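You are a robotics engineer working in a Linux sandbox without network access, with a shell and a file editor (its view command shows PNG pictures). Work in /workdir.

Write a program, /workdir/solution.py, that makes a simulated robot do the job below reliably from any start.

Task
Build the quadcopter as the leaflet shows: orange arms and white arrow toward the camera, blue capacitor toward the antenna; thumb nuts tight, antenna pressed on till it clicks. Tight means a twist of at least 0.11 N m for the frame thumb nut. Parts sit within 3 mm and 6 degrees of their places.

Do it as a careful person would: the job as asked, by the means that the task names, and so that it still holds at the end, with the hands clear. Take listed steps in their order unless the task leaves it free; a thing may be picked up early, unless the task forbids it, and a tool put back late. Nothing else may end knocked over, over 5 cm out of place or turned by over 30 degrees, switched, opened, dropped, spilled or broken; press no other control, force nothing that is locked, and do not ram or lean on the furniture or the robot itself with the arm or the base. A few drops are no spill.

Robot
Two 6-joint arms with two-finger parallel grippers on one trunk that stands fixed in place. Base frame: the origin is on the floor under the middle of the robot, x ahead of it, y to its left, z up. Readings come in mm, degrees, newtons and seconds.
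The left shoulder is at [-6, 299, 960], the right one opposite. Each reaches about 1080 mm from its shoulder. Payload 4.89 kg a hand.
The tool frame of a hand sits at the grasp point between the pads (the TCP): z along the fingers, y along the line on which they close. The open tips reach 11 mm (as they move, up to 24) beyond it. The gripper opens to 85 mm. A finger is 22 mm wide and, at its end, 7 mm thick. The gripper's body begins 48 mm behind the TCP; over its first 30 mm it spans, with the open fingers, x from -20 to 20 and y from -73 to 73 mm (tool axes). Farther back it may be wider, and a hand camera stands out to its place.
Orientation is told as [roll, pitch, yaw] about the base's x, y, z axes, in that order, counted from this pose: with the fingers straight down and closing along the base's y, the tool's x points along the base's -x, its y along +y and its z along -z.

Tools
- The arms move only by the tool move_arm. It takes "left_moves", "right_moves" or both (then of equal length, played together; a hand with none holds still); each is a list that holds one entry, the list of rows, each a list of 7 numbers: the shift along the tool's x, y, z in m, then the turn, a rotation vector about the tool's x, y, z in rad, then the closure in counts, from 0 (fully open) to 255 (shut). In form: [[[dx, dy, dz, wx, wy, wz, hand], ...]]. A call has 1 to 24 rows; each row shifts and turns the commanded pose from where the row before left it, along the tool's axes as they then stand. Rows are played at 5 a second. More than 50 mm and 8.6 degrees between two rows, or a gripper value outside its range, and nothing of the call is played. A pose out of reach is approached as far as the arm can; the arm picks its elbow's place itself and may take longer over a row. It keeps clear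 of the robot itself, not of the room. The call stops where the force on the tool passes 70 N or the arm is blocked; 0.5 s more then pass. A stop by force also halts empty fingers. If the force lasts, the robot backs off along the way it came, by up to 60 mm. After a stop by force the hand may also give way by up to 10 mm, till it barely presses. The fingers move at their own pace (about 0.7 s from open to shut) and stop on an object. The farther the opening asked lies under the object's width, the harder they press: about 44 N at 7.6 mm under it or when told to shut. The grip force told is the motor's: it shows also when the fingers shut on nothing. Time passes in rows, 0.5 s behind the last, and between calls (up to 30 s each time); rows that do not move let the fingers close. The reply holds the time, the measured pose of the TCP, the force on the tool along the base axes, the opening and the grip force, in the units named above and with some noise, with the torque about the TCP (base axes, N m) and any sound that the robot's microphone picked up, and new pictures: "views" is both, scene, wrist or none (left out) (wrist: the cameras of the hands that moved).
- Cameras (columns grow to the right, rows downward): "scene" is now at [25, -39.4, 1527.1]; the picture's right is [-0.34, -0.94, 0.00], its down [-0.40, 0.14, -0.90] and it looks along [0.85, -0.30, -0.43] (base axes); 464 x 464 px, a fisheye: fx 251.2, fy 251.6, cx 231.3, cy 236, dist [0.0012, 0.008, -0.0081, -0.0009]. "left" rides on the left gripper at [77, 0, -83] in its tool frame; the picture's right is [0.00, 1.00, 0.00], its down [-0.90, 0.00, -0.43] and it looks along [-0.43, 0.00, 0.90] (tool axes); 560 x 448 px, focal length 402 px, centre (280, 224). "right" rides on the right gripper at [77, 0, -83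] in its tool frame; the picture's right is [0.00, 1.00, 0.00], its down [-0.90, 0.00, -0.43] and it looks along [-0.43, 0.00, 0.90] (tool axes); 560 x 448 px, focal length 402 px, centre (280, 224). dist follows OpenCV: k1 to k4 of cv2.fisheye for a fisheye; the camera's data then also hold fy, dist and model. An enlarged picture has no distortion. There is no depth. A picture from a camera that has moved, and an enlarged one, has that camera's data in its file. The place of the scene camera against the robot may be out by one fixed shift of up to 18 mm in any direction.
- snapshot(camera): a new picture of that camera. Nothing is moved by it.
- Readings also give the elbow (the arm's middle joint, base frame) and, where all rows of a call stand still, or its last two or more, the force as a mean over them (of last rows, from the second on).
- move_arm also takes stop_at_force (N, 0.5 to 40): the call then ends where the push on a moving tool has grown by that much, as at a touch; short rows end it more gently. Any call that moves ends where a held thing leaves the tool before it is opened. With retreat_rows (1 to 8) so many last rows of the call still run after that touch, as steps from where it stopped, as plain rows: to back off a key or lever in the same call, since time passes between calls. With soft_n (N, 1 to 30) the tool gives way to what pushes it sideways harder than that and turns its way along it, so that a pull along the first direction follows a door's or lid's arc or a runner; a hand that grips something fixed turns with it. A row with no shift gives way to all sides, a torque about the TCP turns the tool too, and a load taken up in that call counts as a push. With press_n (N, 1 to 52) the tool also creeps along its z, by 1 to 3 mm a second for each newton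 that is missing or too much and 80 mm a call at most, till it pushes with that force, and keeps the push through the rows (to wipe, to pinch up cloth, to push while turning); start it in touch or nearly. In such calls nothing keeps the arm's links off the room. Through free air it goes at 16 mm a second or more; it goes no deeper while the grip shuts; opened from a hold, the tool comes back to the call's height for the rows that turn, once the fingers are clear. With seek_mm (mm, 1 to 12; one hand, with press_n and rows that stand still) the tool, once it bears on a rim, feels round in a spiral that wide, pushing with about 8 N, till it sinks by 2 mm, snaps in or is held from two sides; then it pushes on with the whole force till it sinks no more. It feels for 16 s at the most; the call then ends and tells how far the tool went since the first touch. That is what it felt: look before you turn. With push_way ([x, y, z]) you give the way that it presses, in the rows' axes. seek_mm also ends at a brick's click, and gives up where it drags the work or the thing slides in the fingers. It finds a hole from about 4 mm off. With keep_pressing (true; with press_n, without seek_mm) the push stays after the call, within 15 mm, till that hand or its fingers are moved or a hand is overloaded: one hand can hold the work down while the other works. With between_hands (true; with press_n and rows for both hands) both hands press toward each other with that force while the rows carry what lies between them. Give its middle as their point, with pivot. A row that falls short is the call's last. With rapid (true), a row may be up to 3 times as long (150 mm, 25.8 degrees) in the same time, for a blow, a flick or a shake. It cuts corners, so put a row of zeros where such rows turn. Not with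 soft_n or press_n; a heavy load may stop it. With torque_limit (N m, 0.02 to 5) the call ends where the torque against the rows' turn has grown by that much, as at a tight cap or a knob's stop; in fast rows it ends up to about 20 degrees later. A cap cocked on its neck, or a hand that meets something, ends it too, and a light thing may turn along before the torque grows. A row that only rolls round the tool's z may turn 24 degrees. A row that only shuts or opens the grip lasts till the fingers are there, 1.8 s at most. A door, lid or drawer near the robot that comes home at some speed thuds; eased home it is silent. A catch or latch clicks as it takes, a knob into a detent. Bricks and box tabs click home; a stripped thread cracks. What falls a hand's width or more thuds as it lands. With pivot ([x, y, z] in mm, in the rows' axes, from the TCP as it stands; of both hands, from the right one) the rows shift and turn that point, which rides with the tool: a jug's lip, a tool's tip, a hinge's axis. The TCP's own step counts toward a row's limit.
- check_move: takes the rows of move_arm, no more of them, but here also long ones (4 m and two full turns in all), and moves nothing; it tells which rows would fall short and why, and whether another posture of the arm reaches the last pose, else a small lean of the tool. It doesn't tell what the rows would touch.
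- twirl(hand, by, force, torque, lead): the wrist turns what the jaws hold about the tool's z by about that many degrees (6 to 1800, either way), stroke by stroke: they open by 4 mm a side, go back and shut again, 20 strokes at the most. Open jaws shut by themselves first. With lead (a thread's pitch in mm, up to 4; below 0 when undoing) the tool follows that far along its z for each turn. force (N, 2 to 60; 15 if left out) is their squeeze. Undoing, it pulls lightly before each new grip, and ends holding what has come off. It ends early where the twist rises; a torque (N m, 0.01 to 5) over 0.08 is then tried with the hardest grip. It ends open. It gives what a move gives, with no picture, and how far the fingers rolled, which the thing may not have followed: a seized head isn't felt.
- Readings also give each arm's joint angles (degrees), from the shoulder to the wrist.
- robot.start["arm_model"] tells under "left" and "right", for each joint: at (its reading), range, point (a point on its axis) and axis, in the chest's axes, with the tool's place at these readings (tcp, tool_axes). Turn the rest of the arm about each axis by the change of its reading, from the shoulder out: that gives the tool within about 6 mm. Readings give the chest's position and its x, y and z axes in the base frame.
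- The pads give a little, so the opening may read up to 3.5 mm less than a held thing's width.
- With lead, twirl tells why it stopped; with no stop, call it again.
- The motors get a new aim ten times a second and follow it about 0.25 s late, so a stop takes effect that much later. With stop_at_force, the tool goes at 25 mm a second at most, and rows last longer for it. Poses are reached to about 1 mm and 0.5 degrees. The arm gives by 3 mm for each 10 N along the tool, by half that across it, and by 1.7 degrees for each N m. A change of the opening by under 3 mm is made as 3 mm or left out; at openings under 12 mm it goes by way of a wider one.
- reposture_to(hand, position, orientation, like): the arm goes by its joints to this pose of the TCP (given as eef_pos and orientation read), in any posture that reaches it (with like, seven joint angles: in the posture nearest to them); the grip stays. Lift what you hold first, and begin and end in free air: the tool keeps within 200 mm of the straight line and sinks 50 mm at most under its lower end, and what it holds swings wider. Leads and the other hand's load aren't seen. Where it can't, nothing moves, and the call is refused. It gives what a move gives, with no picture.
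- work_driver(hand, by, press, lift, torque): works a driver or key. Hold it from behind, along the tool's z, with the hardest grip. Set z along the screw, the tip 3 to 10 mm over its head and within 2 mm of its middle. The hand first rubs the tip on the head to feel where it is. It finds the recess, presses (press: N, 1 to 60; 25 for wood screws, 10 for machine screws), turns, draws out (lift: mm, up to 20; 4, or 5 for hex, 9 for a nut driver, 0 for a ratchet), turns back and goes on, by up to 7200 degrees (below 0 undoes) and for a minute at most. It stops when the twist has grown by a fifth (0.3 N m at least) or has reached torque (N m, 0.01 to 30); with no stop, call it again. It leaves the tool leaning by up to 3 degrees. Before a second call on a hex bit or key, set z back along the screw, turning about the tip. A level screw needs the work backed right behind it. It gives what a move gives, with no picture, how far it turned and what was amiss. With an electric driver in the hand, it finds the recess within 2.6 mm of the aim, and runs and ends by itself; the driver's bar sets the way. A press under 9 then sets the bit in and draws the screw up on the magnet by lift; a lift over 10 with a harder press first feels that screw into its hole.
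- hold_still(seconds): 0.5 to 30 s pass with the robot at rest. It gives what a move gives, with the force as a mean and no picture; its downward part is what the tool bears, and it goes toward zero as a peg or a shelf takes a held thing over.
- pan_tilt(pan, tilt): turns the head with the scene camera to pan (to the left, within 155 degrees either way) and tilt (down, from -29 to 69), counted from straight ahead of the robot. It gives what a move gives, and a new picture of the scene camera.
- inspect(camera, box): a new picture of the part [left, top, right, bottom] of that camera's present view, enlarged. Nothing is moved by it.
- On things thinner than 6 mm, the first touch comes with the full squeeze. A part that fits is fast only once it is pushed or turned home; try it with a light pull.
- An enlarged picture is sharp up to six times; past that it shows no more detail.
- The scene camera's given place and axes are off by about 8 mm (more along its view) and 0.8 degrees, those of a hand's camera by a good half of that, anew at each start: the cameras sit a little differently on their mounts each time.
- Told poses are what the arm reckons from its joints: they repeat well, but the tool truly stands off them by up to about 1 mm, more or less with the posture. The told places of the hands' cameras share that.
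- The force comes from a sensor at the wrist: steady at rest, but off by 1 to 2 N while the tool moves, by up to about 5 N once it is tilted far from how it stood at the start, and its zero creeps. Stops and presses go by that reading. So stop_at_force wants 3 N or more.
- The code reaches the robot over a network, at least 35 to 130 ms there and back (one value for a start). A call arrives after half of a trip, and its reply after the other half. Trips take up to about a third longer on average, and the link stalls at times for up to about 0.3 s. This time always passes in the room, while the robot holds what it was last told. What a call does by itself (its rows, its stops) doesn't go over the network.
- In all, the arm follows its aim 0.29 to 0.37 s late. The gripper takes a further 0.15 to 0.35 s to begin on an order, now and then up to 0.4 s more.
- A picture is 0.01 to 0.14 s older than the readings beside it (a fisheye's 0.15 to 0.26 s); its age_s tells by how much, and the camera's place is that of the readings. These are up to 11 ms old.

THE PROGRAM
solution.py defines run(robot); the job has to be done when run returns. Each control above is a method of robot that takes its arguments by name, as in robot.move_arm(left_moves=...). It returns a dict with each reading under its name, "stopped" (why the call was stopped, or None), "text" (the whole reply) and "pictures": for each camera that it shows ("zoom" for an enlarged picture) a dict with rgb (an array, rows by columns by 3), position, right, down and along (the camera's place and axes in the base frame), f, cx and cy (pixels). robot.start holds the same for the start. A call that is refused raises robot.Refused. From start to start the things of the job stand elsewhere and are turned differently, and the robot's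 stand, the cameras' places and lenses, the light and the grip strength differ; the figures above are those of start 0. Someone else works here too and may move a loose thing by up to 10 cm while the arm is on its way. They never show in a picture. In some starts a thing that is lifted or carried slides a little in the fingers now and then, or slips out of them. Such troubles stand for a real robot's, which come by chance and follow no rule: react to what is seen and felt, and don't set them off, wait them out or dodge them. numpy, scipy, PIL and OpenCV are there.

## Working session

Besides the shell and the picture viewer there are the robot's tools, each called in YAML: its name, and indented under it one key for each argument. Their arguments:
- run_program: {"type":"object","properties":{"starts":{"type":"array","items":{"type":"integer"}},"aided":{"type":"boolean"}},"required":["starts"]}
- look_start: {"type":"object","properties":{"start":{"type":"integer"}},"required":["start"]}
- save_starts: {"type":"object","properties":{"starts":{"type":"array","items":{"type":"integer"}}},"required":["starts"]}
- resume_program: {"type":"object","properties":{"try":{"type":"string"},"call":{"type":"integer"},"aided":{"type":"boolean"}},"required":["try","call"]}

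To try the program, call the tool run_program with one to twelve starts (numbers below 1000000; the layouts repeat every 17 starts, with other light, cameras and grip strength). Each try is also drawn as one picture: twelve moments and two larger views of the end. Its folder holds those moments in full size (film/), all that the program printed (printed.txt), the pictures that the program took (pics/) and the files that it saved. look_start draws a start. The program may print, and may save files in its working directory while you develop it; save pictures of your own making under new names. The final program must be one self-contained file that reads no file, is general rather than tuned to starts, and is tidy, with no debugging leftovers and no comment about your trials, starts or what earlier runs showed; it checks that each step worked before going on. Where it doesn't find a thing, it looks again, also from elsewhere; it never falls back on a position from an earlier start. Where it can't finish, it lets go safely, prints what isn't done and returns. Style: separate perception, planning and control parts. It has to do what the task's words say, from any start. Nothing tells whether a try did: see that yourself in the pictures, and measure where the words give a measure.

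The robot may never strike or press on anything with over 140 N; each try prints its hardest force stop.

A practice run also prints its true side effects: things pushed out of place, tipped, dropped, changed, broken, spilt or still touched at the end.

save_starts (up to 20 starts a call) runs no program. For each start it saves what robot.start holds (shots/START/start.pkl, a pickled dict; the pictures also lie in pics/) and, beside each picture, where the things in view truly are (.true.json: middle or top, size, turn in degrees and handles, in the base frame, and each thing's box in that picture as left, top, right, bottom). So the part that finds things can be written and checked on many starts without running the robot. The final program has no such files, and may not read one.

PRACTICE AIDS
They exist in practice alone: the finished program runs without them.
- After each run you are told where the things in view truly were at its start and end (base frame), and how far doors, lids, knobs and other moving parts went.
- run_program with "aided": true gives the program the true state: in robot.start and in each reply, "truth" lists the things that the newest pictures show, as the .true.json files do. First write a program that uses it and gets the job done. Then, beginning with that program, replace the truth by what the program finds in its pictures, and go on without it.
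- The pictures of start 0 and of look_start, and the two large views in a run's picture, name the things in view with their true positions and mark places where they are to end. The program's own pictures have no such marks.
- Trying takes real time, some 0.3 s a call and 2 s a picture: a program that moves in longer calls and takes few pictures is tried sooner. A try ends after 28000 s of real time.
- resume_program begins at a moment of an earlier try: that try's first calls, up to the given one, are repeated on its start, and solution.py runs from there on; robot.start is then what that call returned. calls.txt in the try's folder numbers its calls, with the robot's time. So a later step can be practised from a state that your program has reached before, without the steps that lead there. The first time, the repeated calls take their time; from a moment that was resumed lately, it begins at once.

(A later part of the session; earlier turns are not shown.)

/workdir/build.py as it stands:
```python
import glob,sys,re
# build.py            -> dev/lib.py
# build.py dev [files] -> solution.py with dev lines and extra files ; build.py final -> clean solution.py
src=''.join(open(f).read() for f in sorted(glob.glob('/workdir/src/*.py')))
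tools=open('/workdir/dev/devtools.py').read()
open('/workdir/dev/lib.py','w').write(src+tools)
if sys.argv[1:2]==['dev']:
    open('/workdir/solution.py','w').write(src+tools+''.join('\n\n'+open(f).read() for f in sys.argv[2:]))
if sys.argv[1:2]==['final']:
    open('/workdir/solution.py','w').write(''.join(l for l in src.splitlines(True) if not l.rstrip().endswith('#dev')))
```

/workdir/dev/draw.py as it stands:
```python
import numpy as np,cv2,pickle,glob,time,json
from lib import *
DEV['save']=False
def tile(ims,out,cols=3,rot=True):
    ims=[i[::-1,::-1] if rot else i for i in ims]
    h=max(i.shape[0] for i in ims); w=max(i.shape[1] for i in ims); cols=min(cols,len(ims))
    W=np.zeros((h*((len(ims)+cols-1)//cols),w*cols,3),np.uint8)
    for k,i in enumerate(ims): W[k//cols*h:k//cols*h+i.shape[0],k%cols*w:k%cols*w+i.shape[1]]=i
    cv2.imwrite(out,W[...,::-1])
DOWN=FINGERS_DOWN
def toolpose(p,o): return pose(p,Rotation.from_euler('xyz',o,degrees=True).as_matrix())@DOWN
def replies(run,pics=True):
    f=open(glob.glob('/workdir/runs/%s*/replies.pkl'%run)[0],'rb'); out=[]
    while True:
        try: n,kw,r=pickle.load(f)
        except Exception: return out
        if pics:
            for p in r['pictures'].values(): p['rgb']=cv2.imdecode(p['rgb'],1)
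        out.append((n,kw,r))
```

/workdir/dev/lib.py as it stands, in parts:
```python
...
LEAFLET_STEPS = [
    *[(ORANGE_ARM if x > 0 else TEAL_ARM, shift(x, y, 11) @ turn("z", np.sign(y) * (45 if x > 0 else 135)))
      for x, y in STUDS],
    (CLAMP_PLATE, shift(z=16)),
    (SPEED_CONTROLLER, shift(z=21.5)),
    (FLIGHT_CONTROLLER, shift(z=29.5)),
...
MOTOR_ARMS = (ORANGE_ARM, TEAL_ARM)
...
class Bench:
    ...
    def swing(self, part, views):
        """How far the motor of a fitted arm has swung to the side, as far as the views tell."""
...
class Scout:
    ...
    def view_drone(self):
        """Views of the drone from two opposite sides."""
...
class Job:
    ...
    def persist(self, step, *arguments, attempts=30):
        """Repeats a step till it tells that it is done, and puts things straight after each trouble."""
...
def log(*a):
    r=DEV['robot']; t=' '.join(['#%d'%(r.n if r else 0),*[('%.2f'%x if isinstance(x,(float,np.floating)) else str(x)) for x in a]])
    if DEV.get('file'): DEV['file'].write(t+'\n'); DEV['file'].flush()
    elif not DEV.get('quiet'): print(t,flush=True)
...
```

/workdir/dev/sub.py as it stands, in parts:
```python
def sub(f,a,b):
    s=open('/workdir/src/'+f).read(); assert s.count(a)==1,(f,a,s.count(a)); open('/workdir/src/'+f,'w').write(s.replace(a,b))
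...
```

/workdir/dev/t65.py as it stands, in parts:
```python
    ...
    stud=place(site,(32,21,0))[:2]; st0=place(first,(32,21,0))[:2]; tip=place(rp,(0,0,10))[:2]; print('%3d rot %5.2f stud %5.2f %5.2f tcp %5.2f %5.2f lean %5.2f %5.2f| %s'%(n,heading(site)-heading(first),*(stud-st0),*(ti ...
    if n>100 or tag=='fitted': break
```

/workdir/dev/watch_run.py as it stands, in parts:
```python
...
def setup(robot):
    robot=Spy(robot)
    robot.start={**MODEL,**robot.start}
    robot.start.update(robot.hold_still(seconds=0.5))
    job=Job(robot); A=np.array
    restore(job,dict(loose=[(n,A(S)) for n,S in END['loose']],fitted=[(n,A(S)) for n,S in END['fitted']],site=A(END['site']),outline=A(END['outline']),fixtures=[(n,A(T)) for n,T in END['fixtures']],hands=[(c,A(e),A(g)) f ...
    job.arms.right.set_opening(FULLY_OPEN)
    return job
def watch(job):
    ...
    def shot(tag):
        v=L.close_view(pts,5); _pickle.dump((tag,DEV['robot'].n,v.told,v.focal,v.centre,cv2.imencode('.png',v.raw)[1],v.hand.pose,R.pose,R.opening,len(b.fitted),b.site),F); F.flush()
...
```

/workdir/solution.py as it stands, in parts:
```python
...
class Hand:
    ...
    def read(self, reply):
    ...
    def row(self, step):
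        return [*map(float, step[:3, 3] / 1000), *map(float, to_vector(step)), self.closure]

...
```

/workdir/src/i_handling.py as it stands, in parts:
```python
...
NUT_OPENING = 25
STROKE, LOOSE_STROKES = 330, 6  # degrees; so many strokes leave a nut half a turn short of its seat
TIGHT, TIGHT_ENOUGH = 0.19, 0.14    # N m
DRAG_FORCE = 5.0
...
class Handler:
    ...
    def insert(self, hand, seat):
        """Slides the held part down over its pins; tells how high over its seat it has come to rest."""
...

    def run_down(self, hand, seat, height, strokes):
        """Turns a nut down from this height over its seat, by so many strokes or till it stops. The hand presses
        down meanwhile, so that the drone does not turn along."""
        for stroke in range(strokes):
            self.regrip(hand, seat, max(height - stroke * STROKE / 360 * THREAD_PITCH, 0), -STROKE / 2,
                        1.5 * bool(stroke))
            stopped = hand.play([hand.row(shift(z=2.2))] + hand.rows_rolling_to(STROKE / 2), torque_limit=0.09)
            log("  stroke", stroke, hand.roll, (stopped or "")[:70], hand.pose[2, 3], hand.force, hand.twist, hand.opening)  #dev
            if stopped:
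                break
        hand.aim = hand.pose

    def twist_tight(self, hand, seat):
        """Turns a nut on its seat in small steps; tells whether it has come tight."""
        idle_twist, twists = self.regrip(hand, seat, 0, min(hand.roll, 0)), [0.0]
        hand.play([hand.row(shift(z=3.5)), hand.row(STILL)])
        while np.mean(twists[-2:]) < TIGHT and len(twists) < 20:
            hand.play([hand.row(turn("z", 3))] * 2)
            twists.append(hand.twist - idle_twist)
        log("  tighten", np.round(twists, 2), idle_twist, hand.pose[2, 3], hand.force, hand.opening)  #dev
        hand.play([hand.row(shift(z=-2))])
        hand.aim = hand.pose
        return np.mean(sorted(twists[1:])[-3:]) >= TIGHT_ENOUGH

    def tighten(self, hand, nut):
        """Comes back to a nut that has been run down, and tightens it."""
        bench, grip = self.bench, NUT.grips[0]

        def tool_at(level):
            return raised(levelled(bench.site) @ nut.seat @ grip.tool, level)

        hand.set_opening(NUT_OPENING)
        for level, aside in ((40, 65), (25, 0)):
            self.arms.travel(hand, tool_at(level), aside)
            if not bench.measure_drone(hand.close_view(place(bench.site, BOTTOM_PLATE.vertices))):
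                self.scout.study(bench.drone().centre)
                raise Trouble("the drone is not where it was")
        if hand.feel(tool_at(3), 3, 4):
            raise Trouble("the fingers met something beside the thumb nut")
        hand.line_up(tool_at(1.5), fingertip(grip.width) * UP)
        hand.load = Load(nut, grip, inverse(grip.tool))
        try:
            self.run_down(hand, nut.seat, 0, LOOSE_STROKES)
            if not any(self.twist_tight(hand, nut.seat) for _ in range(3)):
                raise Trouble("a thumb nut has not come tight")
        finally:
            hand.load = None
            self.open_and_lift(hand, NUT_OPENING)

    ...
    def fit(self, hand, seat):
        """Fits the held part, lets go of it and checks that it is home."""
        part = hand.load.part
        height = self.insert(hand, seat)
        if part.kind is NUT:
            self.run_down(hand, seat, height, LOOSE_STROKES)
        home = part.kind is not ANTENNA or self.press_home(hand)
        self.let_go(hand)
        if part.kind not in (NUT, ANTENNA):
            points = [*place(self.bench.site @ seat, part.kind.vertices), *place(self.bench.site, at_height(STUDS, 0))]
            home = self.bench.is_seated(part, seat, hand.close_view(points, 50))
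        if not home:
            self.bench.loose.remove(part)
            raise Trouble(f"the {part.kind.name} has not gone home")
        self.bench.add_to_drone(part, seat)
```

```bash
cd /workdir && sed -i "s/    if n>100 or tag=='fitted': break/    if tag=='tight': break/" dev/t65.py && python3 dev/t65.py 045_start310 | cut -c1-140; python3 dev/t65.py 041_start310 | cut -c1-140 | sed -n 7,34p
```

```text
  6 rot  0.00 stud  0.00  0.00 tcp -269.52 -251.04 lean  0.00 -0.10| begin
 22 rot  0.18 stud -0.01 -0.01 tcp -0.82  1.00 lean -0.00  0.20| 6 rows roll 1 w 18 z 828.3 F [-0.4 -0.2  1.4] T 0.01 
 24 rot  0.16 stud  0.04 -0.06 tcp -0.82  0.60 lean -0.00  0.20| 3 rows roll 1 w 18 z 825.3 F [-0.3  0.2  1.3] T 0.00 
 27 rot  0.16 stud -0.01  0.03 tcp -1.21  0.69 lean -0.50  0.30| 4 rows roll 1 w 18 z 823.7 F [-0.3 -0.1  1.2] T 0.00 
 29 rot  0.80 stud -0.91 -0.15 tcp -1.49  0.95 lean -0.40  0.10| 5 rows roll 1 w 18 z 819.8 F [-0.2  0.6  1.3] T 0.01 
 31 rot  0.80 stud -0.99 -0.14 tcp -1.47  0.91 lean -0.30  0.40| 1 rows roll 1 w 18 z 819.8 F [-0.8  0.8  3.8] T 0.02 
 33 rot  0.80 stud -1.00  0.08 tcp -1.47  0.91 lean -0.30  0.40| 8 rows roll 1 w 18 z 819.8 F [0.  0.5 2. ] T 0.02 STOP
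 35 rot  0.81 stud -0.94 -0.08 tcp -1.36  0.88 lean -0.24  0.27| 12 rows roll -165 w 25 z 819.7 F [-0.3  0.2  1. ] T 0.00 
 37 rot  0.77 stud -0.98 -0.01 tcp -1.16  0.68 lean -0.24  0.27| 3 rows roll -165 w 18 z 820.4 F [-0.4  0.2  1.1] T -0.02 
 39 rot -0.33 stud  0.14  0.42 tcp -0.72  1.61 lean -0.02  0.41| 16 rows roll 165 w 17 z 819.8 F [0.  3.  3.8] T 0.00 
 41 rot -0.19 stud -0.22  0.27 tcp -1.14  0.58 lean -0.15  0.24| 19 rows roll -165 w 25 z 820.0 F [-0.3  0.2  0.9] T -0.02 
 43 rot -0.00 stud -0.36 -0.30 tcp -1.04  0.70 lean -0.12  0.34| 3 rows roll -165 w 18 z 820.1 F [0.  0.7 1.1] T -0.01 
 45 rot -0.40 stud -0.02 -0.18 tcp -0.62  1.01 lean -0.01  0.41| 16 rows roll 165 w 18 z 819.1 F [-0.5  0.7  3.6] T 0.01 
 47 rot -0.44 stud  0.05 -0.11 tcp -0.64  1.00 lean -0.13  0.34| 19 rows roll -166 w 25 z 819.2 F [-0.2  0.2  1.1] T 0.01 
 49 rot -0.47 stud  0.09 -0.01 tcp -0.64  0.90 lean -0.13  0.34| 3 rows roll -166 w 18 z 819.2 F [-0.5  0.2  1.3] T 0.00 
 51 rot -0.43 stud -0.06 -0.11 tcp -0.64  0.90 lean -0.11  0.38| 16 rows roll 165 w 18 z 818.5 F [-0.5  0.6  3.7] T 0.01 
 53 rot -0.39 stud -0.06 -0.17 tcp -0.87  1.02 lean -0.30  0.48| 19 rows roll -166 w 25 z 819.1 F [-0.2  0.3  0.7] T 0.00 
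 55 rot -0.41 stud -0.02 -0.16 tcp -0.87  0.94 lean -0.27  0.58| 3 rows roll -165 w 17 z 818.3 F [-0.1  0.3  1.1] T 0.00 
 57 rot -0.49 stud  0.06 -0.34 tcp -0.62  1.01 lean -0.01  0.41| 16 rows roll 165 w 17 z 817.5 F [-0.8  0.4  3.6] T 0.02 
 59 rot -0.45 stud  0.05 -0.20 tcp -0.56  0.88 lean -0.24  0.26| 19 rows roll -165 w 25 z 817.9 F [-0.2  0.3  0.9] T 0.01 
 61 rot -0.50 stud  0.02 -0.16 tcp -0.56  0.88 lean -0.24  0.26| 3 rows roll -165 w 18 z 817.9 F [-0.5  0.1  1. ] T 0.02 
 63 rot -0.56 stud  0.13 -0.26 tcp -0.63  1.09 lean -0.08  0.29| 16 rows roll 165 w 18 z 817.1 F [-0.2 -0.6  3.7] T 0.01 
 65 rot -0.55 stud  0.17 -0.10 tcp -0.51  1.07 lean  0.05  0.19| 19 rows roll -165 w 25 z 817.6 F [-0.5  0.   1. ] T -0.03 
 67 rot -0.61 stud  0.15 -0.09 tcp -0.79  1.01 lean -0.42  0.41| 3 rows roll -165 w 18 z 817.5 F [0.  0.1 1. ] T 0.00 
 69 rot -0.76 stud  0.32  0.06 tcp -0.62  1.01 lean -0.02  0.41| 16 rows roll 165 w 18 z 817.0 F [-1.4 -0.1  2.9] T 0.02 
 71 rot -0.79 stud  0.36  0.24 tcp -0.82  1.11 lean -0.02  0.41| 1 rows roll 165 w 22 z 815.5 F [-0.4 -0.3  1.4] T 0.00 
 73 rot -0.79 stud  0.40  0.18 tcp -0.72  0.91 lean -0.02  0.41| fitted
 83 rot -0.86 stud  0.35  0.09 tcp 117.71 72.38 lean  0.22  0.21| 12 rows roll -38 w 46 z 786.5 F [-0.5  0.3  1.2] T 0.00 
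 85 rot -0.88 stud  0.35 -0.11 tcp 117.81 72.36 lean  0.21  0.07| 1 rows roll -38 w 27 z 786.8 F [-0.2  0.5  4. ] T 0.00 
 87 rot -0.88 stud  0.34  0.07 tcp 117.61 72.36 lean  0.21  0.07| 1 rows roll -38 w 46 z 786.3 F [-0.3  0.1  0.9] T 0.02 
 89 rot -0.88 stud  0.35  0.10 tcp 117.61 72.56 lean  0.21  0.07| 6 rows roll -38 w 46 z 831.2 F [-0.5 -0.1  0.6] T -0.01 
 93 rot -0.89 stud  0.34  0.16 tcp 113.64 -139.65 lean -0.14  0.00| 12 rows roll 37 w 46 z 786.4 F [-0.2  0.3  1.4] T 0.02 
 95 rot -0.95 stud  0.29  0.13 tcp 113.64 -139.65 lean -0.14  0.00| 1 rows roll 37 w 27 z 786.4 F [0.  0.3 1.9] T -0.02 
 97 rot -0.96 stud  0.34  0.12 tcp 113.64 -139.65 lean -0.14  0.00| 1 rows roll 37 w 46 z 786.4 F [-0.2  0.2  1.6] T 0.02 
 99 rot -0.94 stud  0.30  0.15 tcp 113.74 -139.45 lean -0.14  0.00| 6 rows roll 37 w 46 z 831.4 F [-0.8 -0.1  0.9] T -0.03 
101 rot -0.95 stud  0.28  0.22 tcp 113.74 -139.45 lean -0.14  0.00| 1 rows roll 37 w 85 z 831.3 F [-0.7  0.   0.8] T -0.03 
112 rot -0.82 stud  0.34  0.00 tcp  0.17  0.84 lean  0.00  0.00| 8 rows roll 2 w 25 z 820.7 F [-0.4 -0.1  1.5] T 0.02 
114 rot -0.79 stud  0.35  0.12 tcp  0.07  0.74 lean  0.00  0.00| 4 rows roll 2 w 25 z 818.9 F [-0.3  0.   1.6] T 0.00 
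116 rot -0.80 stud  0.29 -0.00 tcp  0.16  0.76 lean -0.07  0.12| 12 rows roll -165 w 25 z 818.9 F [-0.5  0.   1.3] T 0.00 
118 rot -0.74 stud  0.27 -0.18 tcp  0.26  0.86 lean -0.07  0.12| 3 rows roll -165 w 17 z 817.3 F [-0.2  0.7  1.5] T 0.02 
120 rot -1.93 stud  1.78  0.54 tcp  0.15  2.21 lean -0.11 -0.16| 16 rows roll 36 w 17 z 817.0 F [0.1 0.5 1.2] T -0.09 STOP
122 rot -2.07 stud  1.91  0.61 tcp  0.07  2.32 lean  0.00 -0.10| 6 rows roll -1 w 25 z 818.5 F [-0.4  0.   0.9] T 0.01 
124 rot -2.12 stud  1.92  0.95 tcp  0.27  2.01 lean  0.01 -0.20| 3 rows roll -1 w 18 z 817.5 F [-0.2 -0.9  1.4] T 0.02 
126 rot -2.15 stud  1.91  1.10 tcp  0.27  2.01 lean  0.01 -0.20| 2 rows roll -1 w 18 z 817.5 F [-2.6 -0.8  9.5] T 0.03 
128 rot -2.16 stud  1.99  1.09 tcp  0.27  2.11 lean -0.01 -0.20| 2 rows roll 5 w 18 z 817.5 F [-2.5 -0.8  9.2] T 0.12 
130 rot -2.27 stud  2.04  1.14 tcp  0.28  2.20 lean  0.07 -0.21| 2 rows roll 11 w 18 z 817.5 F [-2.5 -0.8  9.2] T 0.15 
132 rot -2.20 stud  2.11  1.03 tcp  0.38  2.30 lean  0.04 -0.22| 2 rows roll 17 w 18 z 817.5 F [-2.6 -0.9  9.2] T 0.15 
134 rot -2.24 stud  2.12  1.09 tcp  0.49  2.40 lean  0.11 -0.26| 2 rows roll 23 w 18 z 817.5 F [-2.6 -0.9  9.1] T 0.19 
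136 rot -2.30 stud  2.16  1.15 tcp  0.49  2.49 lean  0.09 -0.27| 2 rows roll 29 w 18 z 817.5 F [-2.4 -0.7  9.3] T 0.22 
138 rot -2.26 stud  2.18  1.11 tcp  0.59  2.49 lean  0.09 -0.27| 1 rows roll 29 w 18 z 817.5 F [-1.6 -0.7  5.4] T 0.10 
140 rot -2.33 stud  2.12  1.20 tcp  0.59  2.49 lean  0.09 -0.27| 1 rows roll 29 w 25 z 817.5 F [-0.4  0.1  0.9] T 0.01 
142 rot -2.32 stud  2.10  1.19 tcp  0.19  2.49 lean  0.09 -0.27| tight
 33 rot  0.39 stud -0.70 -0.14 tcp -3.17  1.14 lean  0.10 -0.30| 8 rows roll 1 w 18 z 821.2 F [-0.2 -0.6  1.9] T 0.01 STOP
 35 rot  0.36 stud -0.72 -0.05 tcp -1.51  1.36 lean -0.14 -0.17| 12 rows roll -165 w 25 z 821.0 F [-0.1  0.3  1. ] T -0.01 
 37 rot -0.10 stud -0.49  0.47 tcp -1.52  1.24 lean -0.17 -0.27| 3 rows roll -165 w 18 z 821.1 F [-0.5 -0.1  1. ] T 0.00 
 39 rot -0.66 stud  0.15  1.02 tcp -1.72  1.88 lean -0.19 -0.06| 16 rows roll 165 w 17 z 820.3 F [-0.1  3.2  3.4] T 0.02 
 41 rot -0.45 stud -0.12  0.75 tcp -0.98  0.95 lean  0.05 -0.22| 19 rows roll -165 w 25 z 820.3 F [-0.5  0.   1. ] T 0.02 
 43 rot -0.30 stud -0.21  0.47 tcp -0.98  1.05 lean  0.05 -0.22| 3 rows roll -165 w 18 z 820.4 F [-0.5  0.7  1.1] T 0.00 
 45 rot -0.34 stud -0.11  0.45 tcp -0.90  1.58 lean -0.10 -0.03| 16 rows roll 165 w 18 z 819.6 F [1.3 2.2 3.2] T 0.02 
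 47 rot -0.10 stud -0.55  0.35 tcp -1.08  0.85 lean  0.05 -0.22| 19 rows roll -165 w 25 z 819.6 F [-0.4  0.3  0.9] T -0.01 
 49 rot -0.17 stud -0.58  0.32 tcp -1.08  0.85 lean  0.05 -0.22| 3 rows roll -165 w 18 z 819.6 F [-0.5  0.2  0.9] T 0.00 
 51 rot -0.28 stud -0.12  0.29 tcp -0.90  1.48 lean -0.10 -0.03| 16 rows roll 165 w 18 z 818.9 F [1.6 2.5 3. ] T 0.03 
 53 rot -0.27 stud -0.20  0.34 tcp -1.40  1.45 lean -0.05 -0.19| 19 rows roll -165 w 25 z 819.2 F [0.  0.  0.9] T 0.02 
 55 rot -0.41 stud -0.17  0.48 tcp -1.30  1.25 lean -0.05 -0.19| 3 rows roll -165 w 17 z 819.3 F [-0.3 -0.8  1.1] T 0.01 
 57 rot -0.54 stud  0.04  0.64 tcp -1.07  1.69 lean  0.10  0.03| 16 rows roll 165 w 17 z 818.7 F [-0.2  1.6  4.8] T 0.02 
 59 rot -0.49 stud -0.15  0.35 tcp -1.07  1.07 lean  0.07 -0.12| 19 rows roll -165 w 25 z 818.4 F [-0.4  0.1  0.8] T -0.01 
 61 rot -0.50 stud -0.10  0.42 tcp -1.07  1.07 lean  0.07 -0.12| 3 rows roll -165 w 18 z 818.5 F [-0.7 -0.1  1.2] T -0.03 
 63 rot -0.66 stud  0.00  0.63 tcp -0.80  1.68 lean -0.10 -0.03| 16 rows roll 165 w 18 z 818.1 F [0.1 1.8 5. ] T -0.01 
 65 rot -0.51 stud -0.12  0.29 tcp -0.98  1.35 lean  0.05 -0.22| 19 rows roll -165 w 25 z 818.2 F [-0.2  0.3  1.1] T 0.01 
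 67 rot -0.60 stud -0.08  0.26 tcp -0.98  1.15 lean  0.05 -0.22| 3 rows roll -165 w 18 z 817.4 F [-0.1 -0.4  1.4] T 0.01 
 69 rot -0.79 stud -0.05  0.60 tcp -0.77  1.79 lean  0.10  0.03| 16 rows roll 165 w 18 z 816.6 F [1.8 1.4 2.8] T 0.01 
 71 rot -0.38 stud -0.50  0.45 tcp -1.28  1.05 lean  0.05 -0.22| 19 rows roll -165 w 25 z 816.6 F [-0.3  0.   0.6] T 0.00 
 73 rot -0.34 stud -0.51  0.57 tcp -1.28  0.95 lean  0.05 -0.22| 3 rows roll -165 w 17 z 817.8 F [-0.3 -0.2  1.1] T -0.01 
 75 rot -0.89 stud  0.56  0.76 tcp -1.91  2.08 lean -0.13 -0.06| 16 rows roll 23 w 17 z 817.4 F [-0.3  0.3  1.5] T -0.05 STOP
 77 rot -0.94 stud  0.58  0.85 tcp -1.60  1.97 lean -0.10 -0.10| 5 rows roll -0 w 25 z 818.8 F [-0.4  0.1  0.7] T 0.00 
 79 rot -0.96 stud  0.53  0.95 tcp -1.70  1.67 lean -0.10 -0.10| 3 rows roll -0 w 18 z 817.1 F [-0.2 -0.1  0.7] T 0.01 
 81 rot -0.96 stud  0.51  1.04 tcp -1.70  1.77 lean -0.10 -0.10| 2 rows roll -0 w 18 z 817.1 F [-1.8 -0.2  6.9] T 0.01 
 83 rot -1.00 stud  0.60  1.14 tcp -1.71  1.75 lean -0.11 -0.19| 2 rows roll 5 w 18 z 817.0 F [-2.  -0.2  7.3] T 0.11 
 85 rot -1.05 stud  0.62  1.15 tcp -1.61  1.86 lean -0.13 -0.18| 2 rows roll 11 w 18 z 817.0 F [-1.8 -0.4  7.5] T 0.11 
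 87 rot -1.03 stud  0.65  1.06 tcp -1.60  1.95 lean -0.05 -0.19| 2 rows roll 17 w 18 z 817.0 F [-2.  -0.2  7.3] T 0.11 
```

```bash
cd /workdir && python3 - <<'E'
import sys; sys.path.insert(0,'/workdir/dev')
from sub import *
sub('i_handling.py','''STROKE, LOOSE_STROKES = 330, 6  # degrees; so many strokes leave a nut half a turn short of its seat
''','''STROKES, STROKE = 7, 299        # so many turns by so many degrees leave a nut just short of its seat
''')
sub('i_handling.py','''    def run_down(self, hand, seat, height, strokes):
        """Turns a nut down from this height over its seat, by so many strokes or till it stops. The hand presses
        down meanwhile, so that the drone does not turn along."""
        for stroke in range(strokes):
''','''    def run_down(self, hand, seat, height):
        """Turns a nut down from this height over its seat, but leaves it loose. The hand presses down meanwhile,
        so that the drone does not turn along."""
        for stroke in range(STROKES):
''')
sub('i_handling.py','''        """Turns a nut on its seat in small steps; tells whether it has come tight."""''','''        """Turns a nut onto its seat in small steps; tells whether it has come tight."""''')
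sub('i_handling.py','len(twists) < 20','len(twists) < 28')
sub('i_handling.py','''            self.run_down(hand, nut.seat, 0, LOOSE_STROKES)
''','')
sub('i_handling.py','self.run_down(hand, seat, height, LOOSE_STROKES)','self.run_down(hand, seat, height)')
E
cat > dev/w2.py <<'E'
def run(robot):
    job=setup(robot); shot=watch(job); b=job.bench; R=job.arms.right
    for i,(kind,seat) in enumerate(LEAFLET_STEPS[13:15]):
        job.persist(job.advance,kind,seat); shot('fitted')
        job.persist(job.tighten,b.fitted[-1],attempts=5); shot('tight')
        if i==0:
            del R.play
    views=job.scout.view_drone()
    for p in b.fitted:
        if p.kind in MOTOR_ARMS: b.swing(p,views)
E
python3 build.py dev dev/mid_310.py dev/watch_run.py dev/w2.py
```

```text
(no output)
```

resume_program:
  try: "034_start310"
  call: 516

```text
start 310: the program ran to its end; ended at 1469 s after 253 calls; force stops 0; side effects: none; picture: runs/046_start310/film.png
truly, at the start (base frame, mm): bottom plate middle [853.0, -244.0, 767.0], turned 109.0 degrees; orange motor arm middle [743.0, -3.0, 769.0], turned -90.0 degrees; standoff middle [758.0, -485.0, 758.0], turned -61.0 degrees; orange motor arm middle [843.0, -3.0, 769.0], turned -90.0 degrees; teal motor arm middle [793.0, -3.0, 769.0], turned -90.0 degrees; standoff middle [728.0, -655.0, 758.0], turned 111.0 degrees; teal motor arm middle [893.0, -3.0, 769.0], turned -90.0 degrees; standoff middle [692.0, -534.0, 754.0], turned -69.0 degrees; clamp plate middle [838.0, -718.0, 767.0], turned 43.0 degrees; speed controller board middle [838.0, -490.0, 749.0], turned -89.0 degrees; flight controller board middle [896.0, -495.0, 748.0], turned -89.0 degrees; nose camera middle [991.0,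 106.0, 753.0], turned -109.0 degrees; top plate middle [822.0, -691.0, 755.0], turned 1.0 degrees; frame thumb nut middle [719.0, -474.0, 750.0], turned 112.0 degrees; frame thumb nut middle [745.0, -526.0, 750.0], turned -89.0 degrees; frame thumb nut middle [687.0, -676.0, 746.0], turned -26.0 degrees
truly, at the end (base frame, mm): bottom plate middle [791.0, -310.0, 767.0], turned 89.0 degrees; orange motor arm middle [736.0, -235.0, 765.0], turned 135.0 degrees; orange motor arm middle [848.0, -237.0, 765.0], turned 44.0 degrees; standoff middle [770.0, -334.0, 772.0], turned 21.0 degrees; teal motor arm middle [846.0, -370.0, 765.0], turned -46.0 degrees; standoff middle [771.0, -271.0, 772.0], turned 55.0 degrees; teal motor arm middle [735.0, -368.0, 765.0], turned -136.0 degrees; standoff middle [813.0, -271.0, 772.0], turned 32.0 degrees; clamp plate middle [791.0, -302.0, 768.0], turned -91.0 degrees; speed controller board middle [791.0, -310.0, 766.0], turned 89.0 degrees; flight controller board middle [791.0, -302.0, 773.0], turned 89.0 degrees; nose camera middle [793.0, -236.0, 764.0], turned 89.0 degrees; top plate middle [791.0, -303.0, 788.0], turned -91.0 degrees; frame thumb nut middle [724.0, -470.0, 750.0], turned 111.0 degrees; frame thumb nut middle [771.0, -270.0, 795.0], turned -106.0 degrees; frame thumb nut middle [812.0, -335.0, 795.0], turned 180.0 degrees
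```

```bash
cd /workdir && cp dev/final_042.py solution.py; grep -E "stroke|tighten|insert|swing|straighten|TROUBLE|plan | drone |lined" runs/046_start310/log.txt | cut -c1-250 | head -120; python3 dev/t64.py 046_start310 | cut -c1-130 | tail -n +28
```

```text
#6 plan thumb nut right 0.00 (743.78 -526.46 744.21 y-4.97 l0.00) True (768.40 -269.20 789.00 y-0.00 l0.00) grip 17 [0.00 0.00 -27.52 | 0.00 0.00 0.00] 5.00
#19  drone (789.89 -301.28 740.12 y90.17 l0.06) 0.76 859.94
#25  hover drone [0.30 0.12 0.18 | 0.02 -0.00 -0.04] 0.88 603.07 part [0.15 -0.13 0.02 | -0.00 0.00 0.01] 0.99 51.47
#27    lined up 0 [-0.    0.07]
#33  insert thumb nut 0 True at 3.54 [0.08 -0.09 3.54 | -0.13 0.17 0.04] [-0.5 -0.5  2.5]
#39   stroke 0 149.40  819.97 [2.  2.2 3.5] 0.01 16.80
#45   stroke 1 149.30  819.87 [-1.2  2.1  4.4] 0.02 18.50
#51   stroke 2 149.10  819.17 [-1.2 -0.3  5.2] 0.00 18.10
#57   stroke 3 149.40  818.67 [-1.9 -0.1  4.9] 0.00 17.20
#63   stroke 4 149.30  818.67 [-2.3  0.   4.9] 0.01 18.50
#69   stroke 5 149.20  817.37 [-1.3 -0.3  5.1] 0.01 18.10
#75   stroke 6 149.50  816.87 [-2.1 -0.4  5. ] 0.04 17.20
#83  drone (789.32 -301.66 739.92 y89.43 l0.04) 0.82 537.00
#85  drone (789.72 -302.18 740.07 y89.05 l0.02) 0.92 633.00
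#85 swing orange motor arm 1.04 [-0.01 0.28 -0.20 | 0.04 0.06 0.41] 0.86 0.78 (789.57 -302.01 740.32 y89.13 l0.09)
#85 swing orange motor arm 4.88 [-0.15 0.10 -0.11 | 0.04 -0.13 2.61] 0.86 0.78 (789.57 -302.01 740.32 y89.13 l0.09)
#85 swing teal motor arm 3.61 [-0.10 -0.27 -0.28 | -0.04 -0.34 2.12] 0.86 0.74 (789.57 -302.01 740.32 y89.13 l0.09)
#85 swing teal motor arm 0.55 [-0.35 -0.28 0.16 | -0.04 -0.68 0.45] 0.86 0.65 (789.57 -302.01 740.32 y89.13 l0.09)
#91 straighten orange motor arm [0.06 -0.21 -0.43 | 0.10 0.10 0.05] 27.30 [ 0.4 -0.1  3.9] -0.01
#101 straighten teal motor arm [-0.52 0.07 -0.43 | -0.20 -0.00 0.25] 27.30 [-0.3  0.1  1.5] 0.02
#109  drone (789.09 -301.65 739.96 y89.41 l0.04) 0.80 522.00
#111  drone (789.60 -302.24 740.08 y89.06 l0.03) 0.91 627.00
#111 swing orange motor arm 0.98 [-0.03 0.45 -0.18 | 0.02 -0.04 0.29] 0.85 0.75 (789.43 -302.01 740.36 y89.10 l0.10)
#111 swing orange motor arm -0.62 [-0.22 -0.52 -0.05 | 0.02 -0.50 -0.05] 0.85 0.69 (789.43 -302.01 740.36 y89.10 l0.10)
#111 swing teal motor arm 0.19 [-0.41 -0.49 -0.34 | -0.04 -0.20 0.37] 0.85 0.77 (789.43 -302.01 740.36 y89.10 l0.10)
#111 swing teal motor arm 0.75 [-0.13 -0.56 0.34 | -0.05 -0.93 0.72] 0.85 0.68 (789.43 -302.01 740.36 y89.10 l0.10)
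#114  drone (789.65 -301.74 740.15 y89.23 l0.06) 0.71 898.48
#116  drone (789.14 -301.61 740.28 y89.28 l0.07) 0.77 890.87
#122    lined up 1 [ 0.11 -0.07]
#164   tighten [0.   0.03 0.03 0.05 0.04 0.04 0.03 0.   0.02 0.07 0.06 0.08 0.09 0.11
#170 plan thumb nut right 0.01 (743.47 -567.95 744.04 y2.02 l0.00) True (809.69 -333.84 789.32 y-0.72 l0.07) grip 17 [0.00 0.00 -27.52 | 0.00 0.00 0.00] 5.00
#183  drone (789.75 -302.12 739.98 y89.02 l0.07) 0.80 823.06
#187  hover drone [-0.10 -0.03 0.09 | -0.01 0.01 -0.08] 0.98 235.81 part [-0.12 0.02 -0.05 | 0.01 0.01 0.01] 1.00 50.49
#188    lined up 0 [ 0.1  -0.01]
#191  insert thumb nut 0 True at 3.51 [0.38 0.07 3.45 | 0.17 -0.50 -0.07] [-0.3 -0.2  2.3]
#194   stroke 0 149.20  820.10 [-1.  -0.3  4.6] 0.04 18.10
#197   stroke 1 149.40  820.40 [-1.2 -0.2  4.5] 0.02 17.20
#200   stroke 2 149.50  819.30 [-0.2 -0.2  3.4] 0.02 18.50
#203   stroke 3 149.30  818.80 [-1.2  0.3  4.8] 0.02 18.10
#206   stroke 4 149.60  817.70 [0.3 0.  3.8] 0.03 17.20
#209   stroke 5 149.80  817.30 [-0.3 -0.2  3.6] 0.02 18.50
#212   stroke 6 149.20  817.20 [-0.5  0.3  5.1] 0.02 18.10
#218  drone (789.90 -302.76 740.17 y89.18 l0.06) 0.83 877.95
#220  drone (789.79 -302.56 739.93 y89.18 l0.05) 0.81 866.84
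#222    lined up 0 [ 0.4  -0.16]
#243   tighten [0.   0.03 0.03 0.04 0.02 0.04 0.03 0.04 0.06 0.07 0.06 0.09 0.08 0.1
#251  drone (790.00 -302.58 739.88 y89.22 l0.05) 0.82 573.00
#253  drone (790.50 -303.20 740.14 y88.87 l0.04) 0.91 669.00
#253 swing orange motor arm 1.12 [-0.11 0.10 -0.24 | 0.04 0.15 0.56] 0.85 0.76 (790.30 -302.97 740.47 y88.91 l0.12)
#253 swing orange motor arm 0.48 [-0.16 -0.32 -0.08 | 0.06 -0.25 0.44] 0.85 0.74 (790.30 -302.97 740.46 y88.91 l0.12)
#253 swing teal motor arm 0.03 [-0.49 -0.42 -0.19 | -0.04 -0.78 0.24] 0.85 0.77 (790.30 -302.97 740.46 y88.90 l0.12)
#253 swing teal motor arm 0.57 [-0.51 -0.19 0.14 | -0.04 -0.74 0.41] 0.85 0.62 (790.30 -302.97 740.46 y88.91 l0.12)
 75   0.2  -0.4 -1.04 |  1.2  2.3  1.2  0.9 | 14 rows roll 150 w 17 z 816.9 F [-2.1 -0.4  5. ] T 0.04 
 77   0.2  -0.4 -0.97 |  0.9  2.2  1.3  0.7 | 1 rows roll 150 w 22 z 816.9 F [ 0.  -0.3  1.3] T 0.01 
 79   0.2  -0.5 -1.06 |  1.0  2.3  1.2  0.8 | fitted
 89   0.1  -0.5 -1.15 |  1.1  2.5  1.7  0.9 | 11 rows roll -38 w 46 z 786.1 F [-0.1  0.3  1.5] T 0.05 
 91   0.1  -0.5 -1.14 |  1.0 -0.4  2.1  0.9 | 1 rows roll -38 w 27 z 786.4 F [ 0.4 -0.1  3.9] T -0.01 
 93   0.2  -0.5 -1.15 |  1.1 -0.2  2.0  1.0 | 1 rows roll -38 w 46 z 785.7 F [-0.2  0.1  1.2] T 0.03 
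 95   0.1  -0.5 -1.15 |  1.0 -0.4  1.9  0.9 | 6 rows roll -38 w 46 z 830.2 F [-0.2  0.1  0.4] T 0.00 
 99   0.1  -0.4 -1.10 |  1.0 -0.5  1.4  0.8 | 12 rows roll 37 w 46 z 786.4 F [-0.2  0.   1.1] T 0.01 
101   0.0  -0.4 -1.11 |  1.0 -0.6  0.2  0.8 | 1 rows roll 37 w 27 z 786.4 F [-0.3  0.1  1.5] T 0.02 
103   0.1  -0.4 -1.16 |  1.2 -0.4  0.1  1.0 | 1 rows roll 37 w 46 z 786.4 F [-0.4  0.2  1.1] T 0.01 
105   0.1  -0.4 -1.10 |  1.2 -0.6 -0.0  0.8 | 6 rows roll 37 w 46 z 831.0 F [-0.1  0.3  0.7] T 0.00 
107   0.0  -0.4 -1.09 |  1.1 -0.6 -0.1  0.8 | 1 rows roll 37 w 85 z 830.9 F [-0.3  0.3  0.8] T 0.00 
118   0.2  -0.4 -1.05 |  1.2 -0.6 -0.2  0.9 | 8 rows roll 2 w 25 z 819.9 F [-0.9  0.   1.3] T 0.02 
120   0.2  -0.4 -1.03 |  1.1 -0.7 -0.4  0.8 | 4 rows roll 2 w 25 z 818.4 F [-0.3  0.2  1.4] T 0.02 
122   0.2  -0.4 -1.04 |  1.2 -0.7 -0.5  0.8 | 4 rows roll 2 w 25 z 818.3 F [-0.4  0.1  1.1] T 0.01 
124   0.2  -0.4 -1.01 |  1.1 -0.7 -0.4  0.8 | 5 rows roll 0 w 25 z 820.0 F [-0.6  0.2  0.9] T 0.00 
126   0.1  -0.2 -1.01 |  1.2 -0.6 -0.4  0.9 | 3 rows roll 0 w 18 z 817.3 F [-0.7  1.9  1.3] T 0.00 
128   0.1  -0.2 -0.98 |  1.2 -0.7 -0.6  0.8 | 2 rows roll 0 w 18 z 817.3 F [-2.1  0.8  7.4] T 0.00 
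130   0.1  -0.2 -0.99 |  1.2 -0.7 -0.8  0.9 | 2 rows roll 6 w 18 z 817.3 F [-2.3  0.7  7.2] T 0.03 
132   0.1  -0.2 -1.02 |  1.2 -0.6 -0.6  0.9 | 2 rows roll 12 w 18 z 817.3 F [-2.3  0.6  7.6] T 0.03 
134   0.1  -0.2 -0.99 |  1.1 -0.6 -0.8  0.9 | 2 rows roll 18 w 18 z 817.2 F [-2.9  0.5  7.2] T 0.05 
136   0.1  -0.2 -0.97 |  1.2 -0.6 -0.9  0.8 | 2 rows roll 24 w 18 z 817.2 F [-2.6  0.8  7. ] T 0.04 
138   0.1  -0.2 -0.94 |  1.1 -0.7 -0.9  0.8 | 2 rows roll 30 w 18 z 817.2 F [-2.6  0.8  7.1] T 0.04 
140   0.1  -0.1 -0.94 |  1.1 -0.8 -1.0  0.8 | 2 rows roll 36 w 18 z 817.2 F [-2.6  0.7  7.2] T 0.03 
142   0.1  -0.1 -0.97 |  1.1 -0.7 -0.7  0.8 | 2 rows roll 42 w 18 z 817.1 F [ 0.6 -0.2  6.5] T 0.00 
144   0.1  -0.2 -0.98 |  1.1 -0.7 -0.7  0.9 | 2 rows roll 48 w 17 z 816.9 F [0.2 0.4 6.6] T 0.02 
146   0.0  -0.0 -1.07 |  1.3 -0.6 -0.7  1.1 | 2 rows roll 54 w 17 z 816.9 F [0.2 0.2 6.6] T 0.07 
148   0.1  -0.2 -1.07 |  1.2 -0.6 -0.8  1.0 | 2 rows roll 60 w 17 z 816.9 F [ 0.  -0.1  6.5] T 0.06 
150   0.1  -0.1 -1.08 |  1.3 -0.5 -0.6  1.0 | 2 rows roll 66 w 17 z 816.9 F [-2.7  0.6  7.1] T 0.08 
152   0.1  -0.1 -1.12 |  1.3 -0.5 -0.7  1.0 | 2 rows roll 72 w 17 z 816.9 F [-2.7  0.8  7.2] T 0.09 
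154   0.1  -0.2 -1.14 |  1.1 -0.5 -0.8  1.0 | 2 rows roll 78 w 17 z 816.8 F [-2.6  0.5  7.4] T 0.11 
156   0.2  -0.3 -1.13 |  1.2 -0.5 -0.8  0.9 | 2 rows roll 84 w 17 z 817.0 F [0.3 0.1 6.5] T 0.11 
158   0.2  -0.2 -1.21 |  1.3 -0.4 -0.7  1.0 | 2 rows roll 90 w 17 z 817.0 F [-2.6  0.7  7.3] T 0.14 
160   0.3  -0.3 -1.21 |  1.3 -0.3 -0.7  0.9 | 2 rows roll 96 w 17 z 817.0 F [-2.6  0.9  7.3] T 0.15 
162   0.3  -0.2 -1.22 |  1.1 -0.4 -0.7  0.9 | 2 rows roll 102 w 17 z 816.9 F [-2.2  0.5  7.1] T 0.21 
164   0.3  -0.1 -1.37 |  1.1 -0.3 -0.1  1.1 | 2 rows roll 108 w 17 z 816.9 F [-2.4  0.8  7.1] T 0.23 
166   0.3  -0.2 -1.42 |  1.2 -0.1  0.0  1.1 | 1 rows roll 108 w 17 z 816.9 F [-1.   0.6  3.7] T 0.09 
168   0.1  -0.4 -1.77 |  1.4  0.2  0.9  1.6 | 1 rows roll 108 w 25 z 816.0 F [ 0.  -0.1  1.4] T -0.01 
170   0.4  -0.4 -1.35 |  1.0 -0.2  0.2  1.0 | tight
215   0.6  -1.3 -1.23 |  1.1 -0.1  0.1  1.0 | fitted
247   1.0  -1.1 -1.35 |  1.1  0.2  0.3  1.1 | tight
```

```bash
cd /workdir && python3 build.py final && cp solution.py dev/final_047.py && rm -rf src_047 && cp -r src src_047 && diff dev/final_042.py solution.py; awk 'length>120' solution.py; grep -n "DEV\|log(\|#dev" solution.py; python3 -c "
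import runpy; m=runpy.run_path('solution.py'); print('ok', 'run' in m)"; wc -l solution.py
```

```text
1313a1314,1318
> def assembly(parts):
>     """The shape of these parts in their seats. Motor arms have too much play for their edges to be steered by."""
>     return Shape([piece.moved(part.seat, part.kind not in MOTOR_ARMS) for part in parts for piece in part.pieces])
> 
> 
1347,1349c1352
<         """From now on the part is seen as one with the bottom plate. Arms have too much play to steer by."""
<         pieces = self.drone_shape.pieces if self.fitted else []
<         self.drone_shape = Shape(pieces + [piece.moved(seat, part.kind not in MOTOR_ARMS) for piece in part.pieces])
---
>         """From now on the part is seen as one with the bottom plate."""
1352a1356,1359
>         self.drone_shape = assembly(self.fitted)
> 
>     def drone_without(self, part):
>         return Body(assembly(other for other in self.fitted if other is not part), self.site)
1604a1612,1619
>     def swing(self, part, views):
>         """How far the motor of a fitted arm has swung to the side, as far as the views tell."""
>         goal = self.site @ part.seat
>         beliefs = [belief((1, 1, 0.15), (0.05, 0.05, 1)), belief((1, 1, 0.3), (0.3, 0.5, 4), goal)]
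>         drone, arm = fit_bodies([self.drone_without(part), part.at(goal)], views, beliefs, (6, 3, 1.5, 0.8))
>         aside = place(inverse(drone.pose @ part.seat) @ arm.pose, (*MOTOR, 0))[1]
>         return abs(aside) * (min(drone.support, arm.support) > FAIR_FIT)
> 
1758a1774
> MOTOR_PLAY = 9.0                      # round the motor of a fitted arm, which may have swung to either side
2064a2081,2088
> def motor_grip(bench, hand, part):
>     """The best grip on the motor of a fitted arm that closes across the arm; None if there is none."""
>     relief = Relief([bench.drone_without(part), *bench.fixtures, *bench.loose])
>     across = [grip for grip in part.kind.grips if not grip.fits and abs(grip.tool[1, 1]) > 0.99]
>     stances = Stances(hand, relief, part.kind, bench.site @ part.seat, across, {MOTOR_PLAY: 0.0}, TAKING_SLANT)
>     return next(iter(stances.ranked_grips()), None)
> 
> 
2415,2416c2439,2440
<     def inspect_drone(self):
<         """The fitted parts that two views from opposite sides do not show in their places."""
---
>     def view_drone(self):
>         """Views of the drone from two opposite sides."""
2423c2447
<         return self.bench.out_of_place(views)
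---
>         return views
2428a2453,2454
> NUT_OPENING = 25
> STROKES, STROKE = 7, 299        # so many turns by so many degrees leave a nut just short of its seat
2483a2510,2513
>     def open_and_lift(self, hand, opening):
>         hand.set_opening(opening)
>         hand.move([raised(hand.aim, 45)], 12)
> 
2485d2514
<         """Opens the fingers and lifts them off."""
2490,2491c2519
<         hand.set_opening(load.grip.width + 2 * RELEASE_PLAY)
<         hand.move([raised(hand.aim, 45)], 12)
---
>         self.open_and_lift(hand, load.grip.width + 2 * RELEASE_PLAY)
2575,2576c2603,2606
<     def regrip(self, hand, level, roll, ease=1.5):
<         """Eases the push on a nut, lets go, rolls back, and grips it again with the TCP on its axis at this height."""
---
>     def regrip(self, hand, seat, height, roll, ease=1.5):
>         """Eases the push on a nut at this height over its seat, lets go, rolls back, and grips it again with the
>         TCP on its axis."""
>         level = TABLE_Z + seat[2, 3] + height + 4 + fingertip(hand.load.grip.width)
2578c2608
<         hand.aim_fingers(25)
---
>         hand.aim_fingers(NUT_OPENING)
2590,2600c2620,2627
<     def screw_down(self, hand, seat, height):
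<         """Runs the held nut down its stud stroke by stroke, then tightens it in small steps. The hand turns about
<         the stud and presses down meanwhile: if the frame moved along, the loose motor arms would swing."""
<         level = TABLE_Z + seat[2, 3] + 4 + fingertip(hand.opening)
<         turned, stops = 0.0, 0
<         for stroke in range(14):
<             self.regrip(hand, level + max(height - turned / 360 * THREAD_PITCH, 0), -165, 1.5 * bool(stroke))
<             start = hand.roll
<             stopped = hand.play([hand.row(shift(z=2.2))] + hand.rows_rolling_to(165), torque_limit=0.09)
<             turned, stops = turned + hand.roll - start, stops + 1 if stopped else 0
<             if stops and turned > 1800 or stops > 1:
---
>     def run_down(self, hand, seat, height):
>         """Turns a nut down from this height over its seat, but leaves it loose. The hand presses down meanwhile,
>         so that the drone does not turn along."""
>         for stroke in range(STROKES):
>             self.regrip(hand, seat, max(height - stroke * STROKE / 360 * THREAD_PITCH, 0), -STROKE / 2,
>                         1.5 * bool(stroke))
>             stopped = hand.play([hand.row(shift(z=2.2))] + hand.rows_rolling_to(STROKE / 2), torque_limit=0.09)
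>             if stopped:
2602,2613c2629,2673
<         for _ in range(3):
<             idle_twist, twists = self.regrip(hand, level, min(hand.roll, 0)), [0.0]
<             hand.play([hand.row(shift(z=3.5)), hand.row(STILL)])
<             while np.mean(twists[-2:]) < TIGHT and len(twists) < 20:
<                 hand.play([hand.row(turn("z", 3))] * 2)
<                 twists.append(hand.twist - idle_twist)
<             hand.play([hand.row(shift(z=-2))])
<             hand.aim = hand.pose
<             if np.mean(sorted(twists[1:])[-3:]) >= TIGHT_ENOUGH:
<                 return
<         self.let_go(hand)
<         raise Impasse("a thumb nut does not come tight")
---
>         hand.aim = hand.pose
> 
>     def twist_tight(self, hand, seat):
>         """Turns a nut onto its seat in small steps; tells whether it has come tight."""
>         idle_twist, twists = self.regrip(hand, seat, 0, min(hand.roll, 0)), [0.0]
>         hand.play([hand.row(shift(z=3.5)), hand.row(STILL)])
>         while np.mean(twists[-2:]) < TIGHT and len(twists) < 28:
>             hand.play([hand.row(turn("z", 3))] * 2)
>             twists.append(hand.twist - idle_twist)
>         hand.play([hand.row(shift(z=-2))])
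>         hand.aim = hand.pose
>         return np.mean(sorted(twists[1:])[-3:]) >= TIGHT_ENOUGH
> 
>     def tighten(self, hand, nut):
>         """Comes back to a nut that has been run down, and tightens it."""
>         bench, grip = self.bench, NUT.grips[0]
> 
>         def tool_at(level):
>             return raised(levelled(bench.site) @ nut.seat @ grip.tool, level)
> 
>         hand.set_opening(NUT_OPENING)
>         for level, aside in ((40, 65), (25, 0)):
>             self.arms.travel(hand, tool_at(level), aside)
>             if not bench.measure_drone(hand.close_view(place(bench.site, BOTTOM_PLATE.vertices))):
>                 self.scout.study(bench.drone().centre)
>                 raise Trouble("the drone is not where it was")
>         if hand.feel(tool_at(3), 3, 4):
>             raise Trouble("the fingers met something beside the thumb nut")
>         hand.line_up(tool_at(1.5), fingertip(grip.width) * UP)
>         hand.load = Load(nut, grip, inverse(grip.tool))
>         try:
>             if not any(self.twist_tight(hand, nut.seat) for _ in range(3)):
>                 raise Trouble("a thumb nut has not come tight")
>         finally:
>             hand.load = None
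>             self.open_and_lift(hand, NUT_OPENING)
> 
>     def straighten(self, hand, part, grip):
>         """Closes the fingers on a fitted arm's motor where that should stand, which swings the arm into line."""
>         tool, opening = levelled(self.bench.site) @ part.seat @ grip.tool, grip.width + 2 * MOTOR_PLAY
>         self.arms.travel(hand, raised(tool, 55))
>         hand.set_opening(opening)
>         if not hand.feel(tool, 5, 4):
>             hand.set_opening(0)
>         self.open_and_lift(hand, opening)
2629c2689
<             self.screw_down(hand, seat, height)
---
>             self.run_down(hand, seat, height)
2645a2706
> MOST_SWING = 1.8                                    # of a motor; the middle of its arm is then half as far off
2657c2718,2719
<         self.move = None    # the one under way
---
>         self.steps = list(LEAFLET_STEPS)    # those still to be done
>         self.move = None                    # the one under way
2663a2726,2728
>             if kind is NUT:
>                 self.persist(self.tighten, self.bench.fitted[-1], attempts=5)
>             self.steps.pop(0)
2750a2816,2834
>     def straighten_arms(self):
>         """Swings crooked motor arms into line, till a look finds no more of them."""
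>         bench, hand = self.bench, self.arms.right
>         for _ in range(3):
>             views = self.scout.view_drone()
>             arms = [part for part in bench.fitted if part.kind in MOTOR_ARMS and bench.swing(part, views) > MOST_SWING]
>             holds = [(part, grip) for part in arms if (grip := motor_grip(bench, hand, part))]
>             if not holds:
>                 return
>             for part, grip in holds:
>                 self.handler.straighten(hand, part, grip)
> 
>     def tighten(self, nut):
>         """The motor arms swing on their pins as the drone is handled, and the first tight nut clamps them."""
>         if sum(part.kind is NUT for part in self.bench.fitted) == 1:
>             self.straighten_arms()
>         self.handler.tighten(self.arms.right, nut)
>         return True
> 
2752c2836
<         unseen = [part.kind.name for part in self.scout.inspect_drone()]
---
>         unseen = [part.kind.name for part in self.bench.out_of_place(self.scout.view_drone())]
2771,2772c2855
<         steps = [BOTTOM_PLATE] + [kind for kind, _ in LEAFLET_STEPS]
<         print(f"Stopped: {impasse}. Not fitted:", ", ".join(kind.name for kind in steps[len(job.bench.fitted):]))
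---
>         print(f"Stopped: {impasse}. Not done:", ", ".join(kind.name for kind, _ in job.steps) or "the last look")
656:    return np.log(np.asarray(rgb, np.float32) + 12) @ COLOUR_AXES.T.astype(np.float32)
ok True
2856 solution.py
```

```bash
cd /workdir && python3 - <<'E'
import glob,re,numpy as np
R=[]
for f in sorted(glob.glob('runs/0[234]*/log.txt')):
    s=open(f).read()
    for m in re.finditer(r'tighten \[([^\]]*)\]',s):
        t=np.array(m[1].split(),float); R.append((f[5:17],len(t),np.convolve(t,(.5,.5),'valid').max(),t.max()))
print(len(R)); print([r for r in R if r[2]<0.185]); print(np.percentile([r[3] for r in R],[0,50,95,100]), np.percentile([r[1] for r in R],[0,50,95,100]))
E
python3 - <<'E'
import sys; sys.path.insert(0,'/workdir/dev')
from sub import *
sub('i_handling.py','''    def twist_tight(self, hand, seat):
        """Turns a nut onto its seat in small steps; tells whether it has come tight."""''','''    def turn_home(self, hand, seat):
        """Turns a nut onto its seat in small steps, till it is tight or the wrist has to go back. Tells the most
        twist that it has borne for two steps in a row."""''')
sub('i_handling.py','''        return np.mean(sorted(twists[1:])[-3:]) >= TIGHT_ENOUGH
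''','''        return max(np.mean(pair) for pair in zip(twists, twists[1:]))
''')
sub('i_handling.py','''            if not any(self.twist_tight(hand, nut.seat) for _ in range(3)):
''','''            if not any(self.turn_home(hand, nut.seat) >= enough for enough in (TIGHT, TIGHT, TIGHT_ENOUGH)):
''')
E
python3 build.py final && cp solution.py dev/final_047.py && rm -rf src_047 && cp -r src src_047; awk 'length>120' solution.py; python3 -c "
import runpy; m=runpy.run_path('solution.py'); print('ok', 'run' in m)"
```

```text
109
[('029_start110', 20, np.float64(0.17), np.float64(0.2))]
[0.19 0.22 0.26 0.27] [ 3.  7. 16. 20.]
ok True
```

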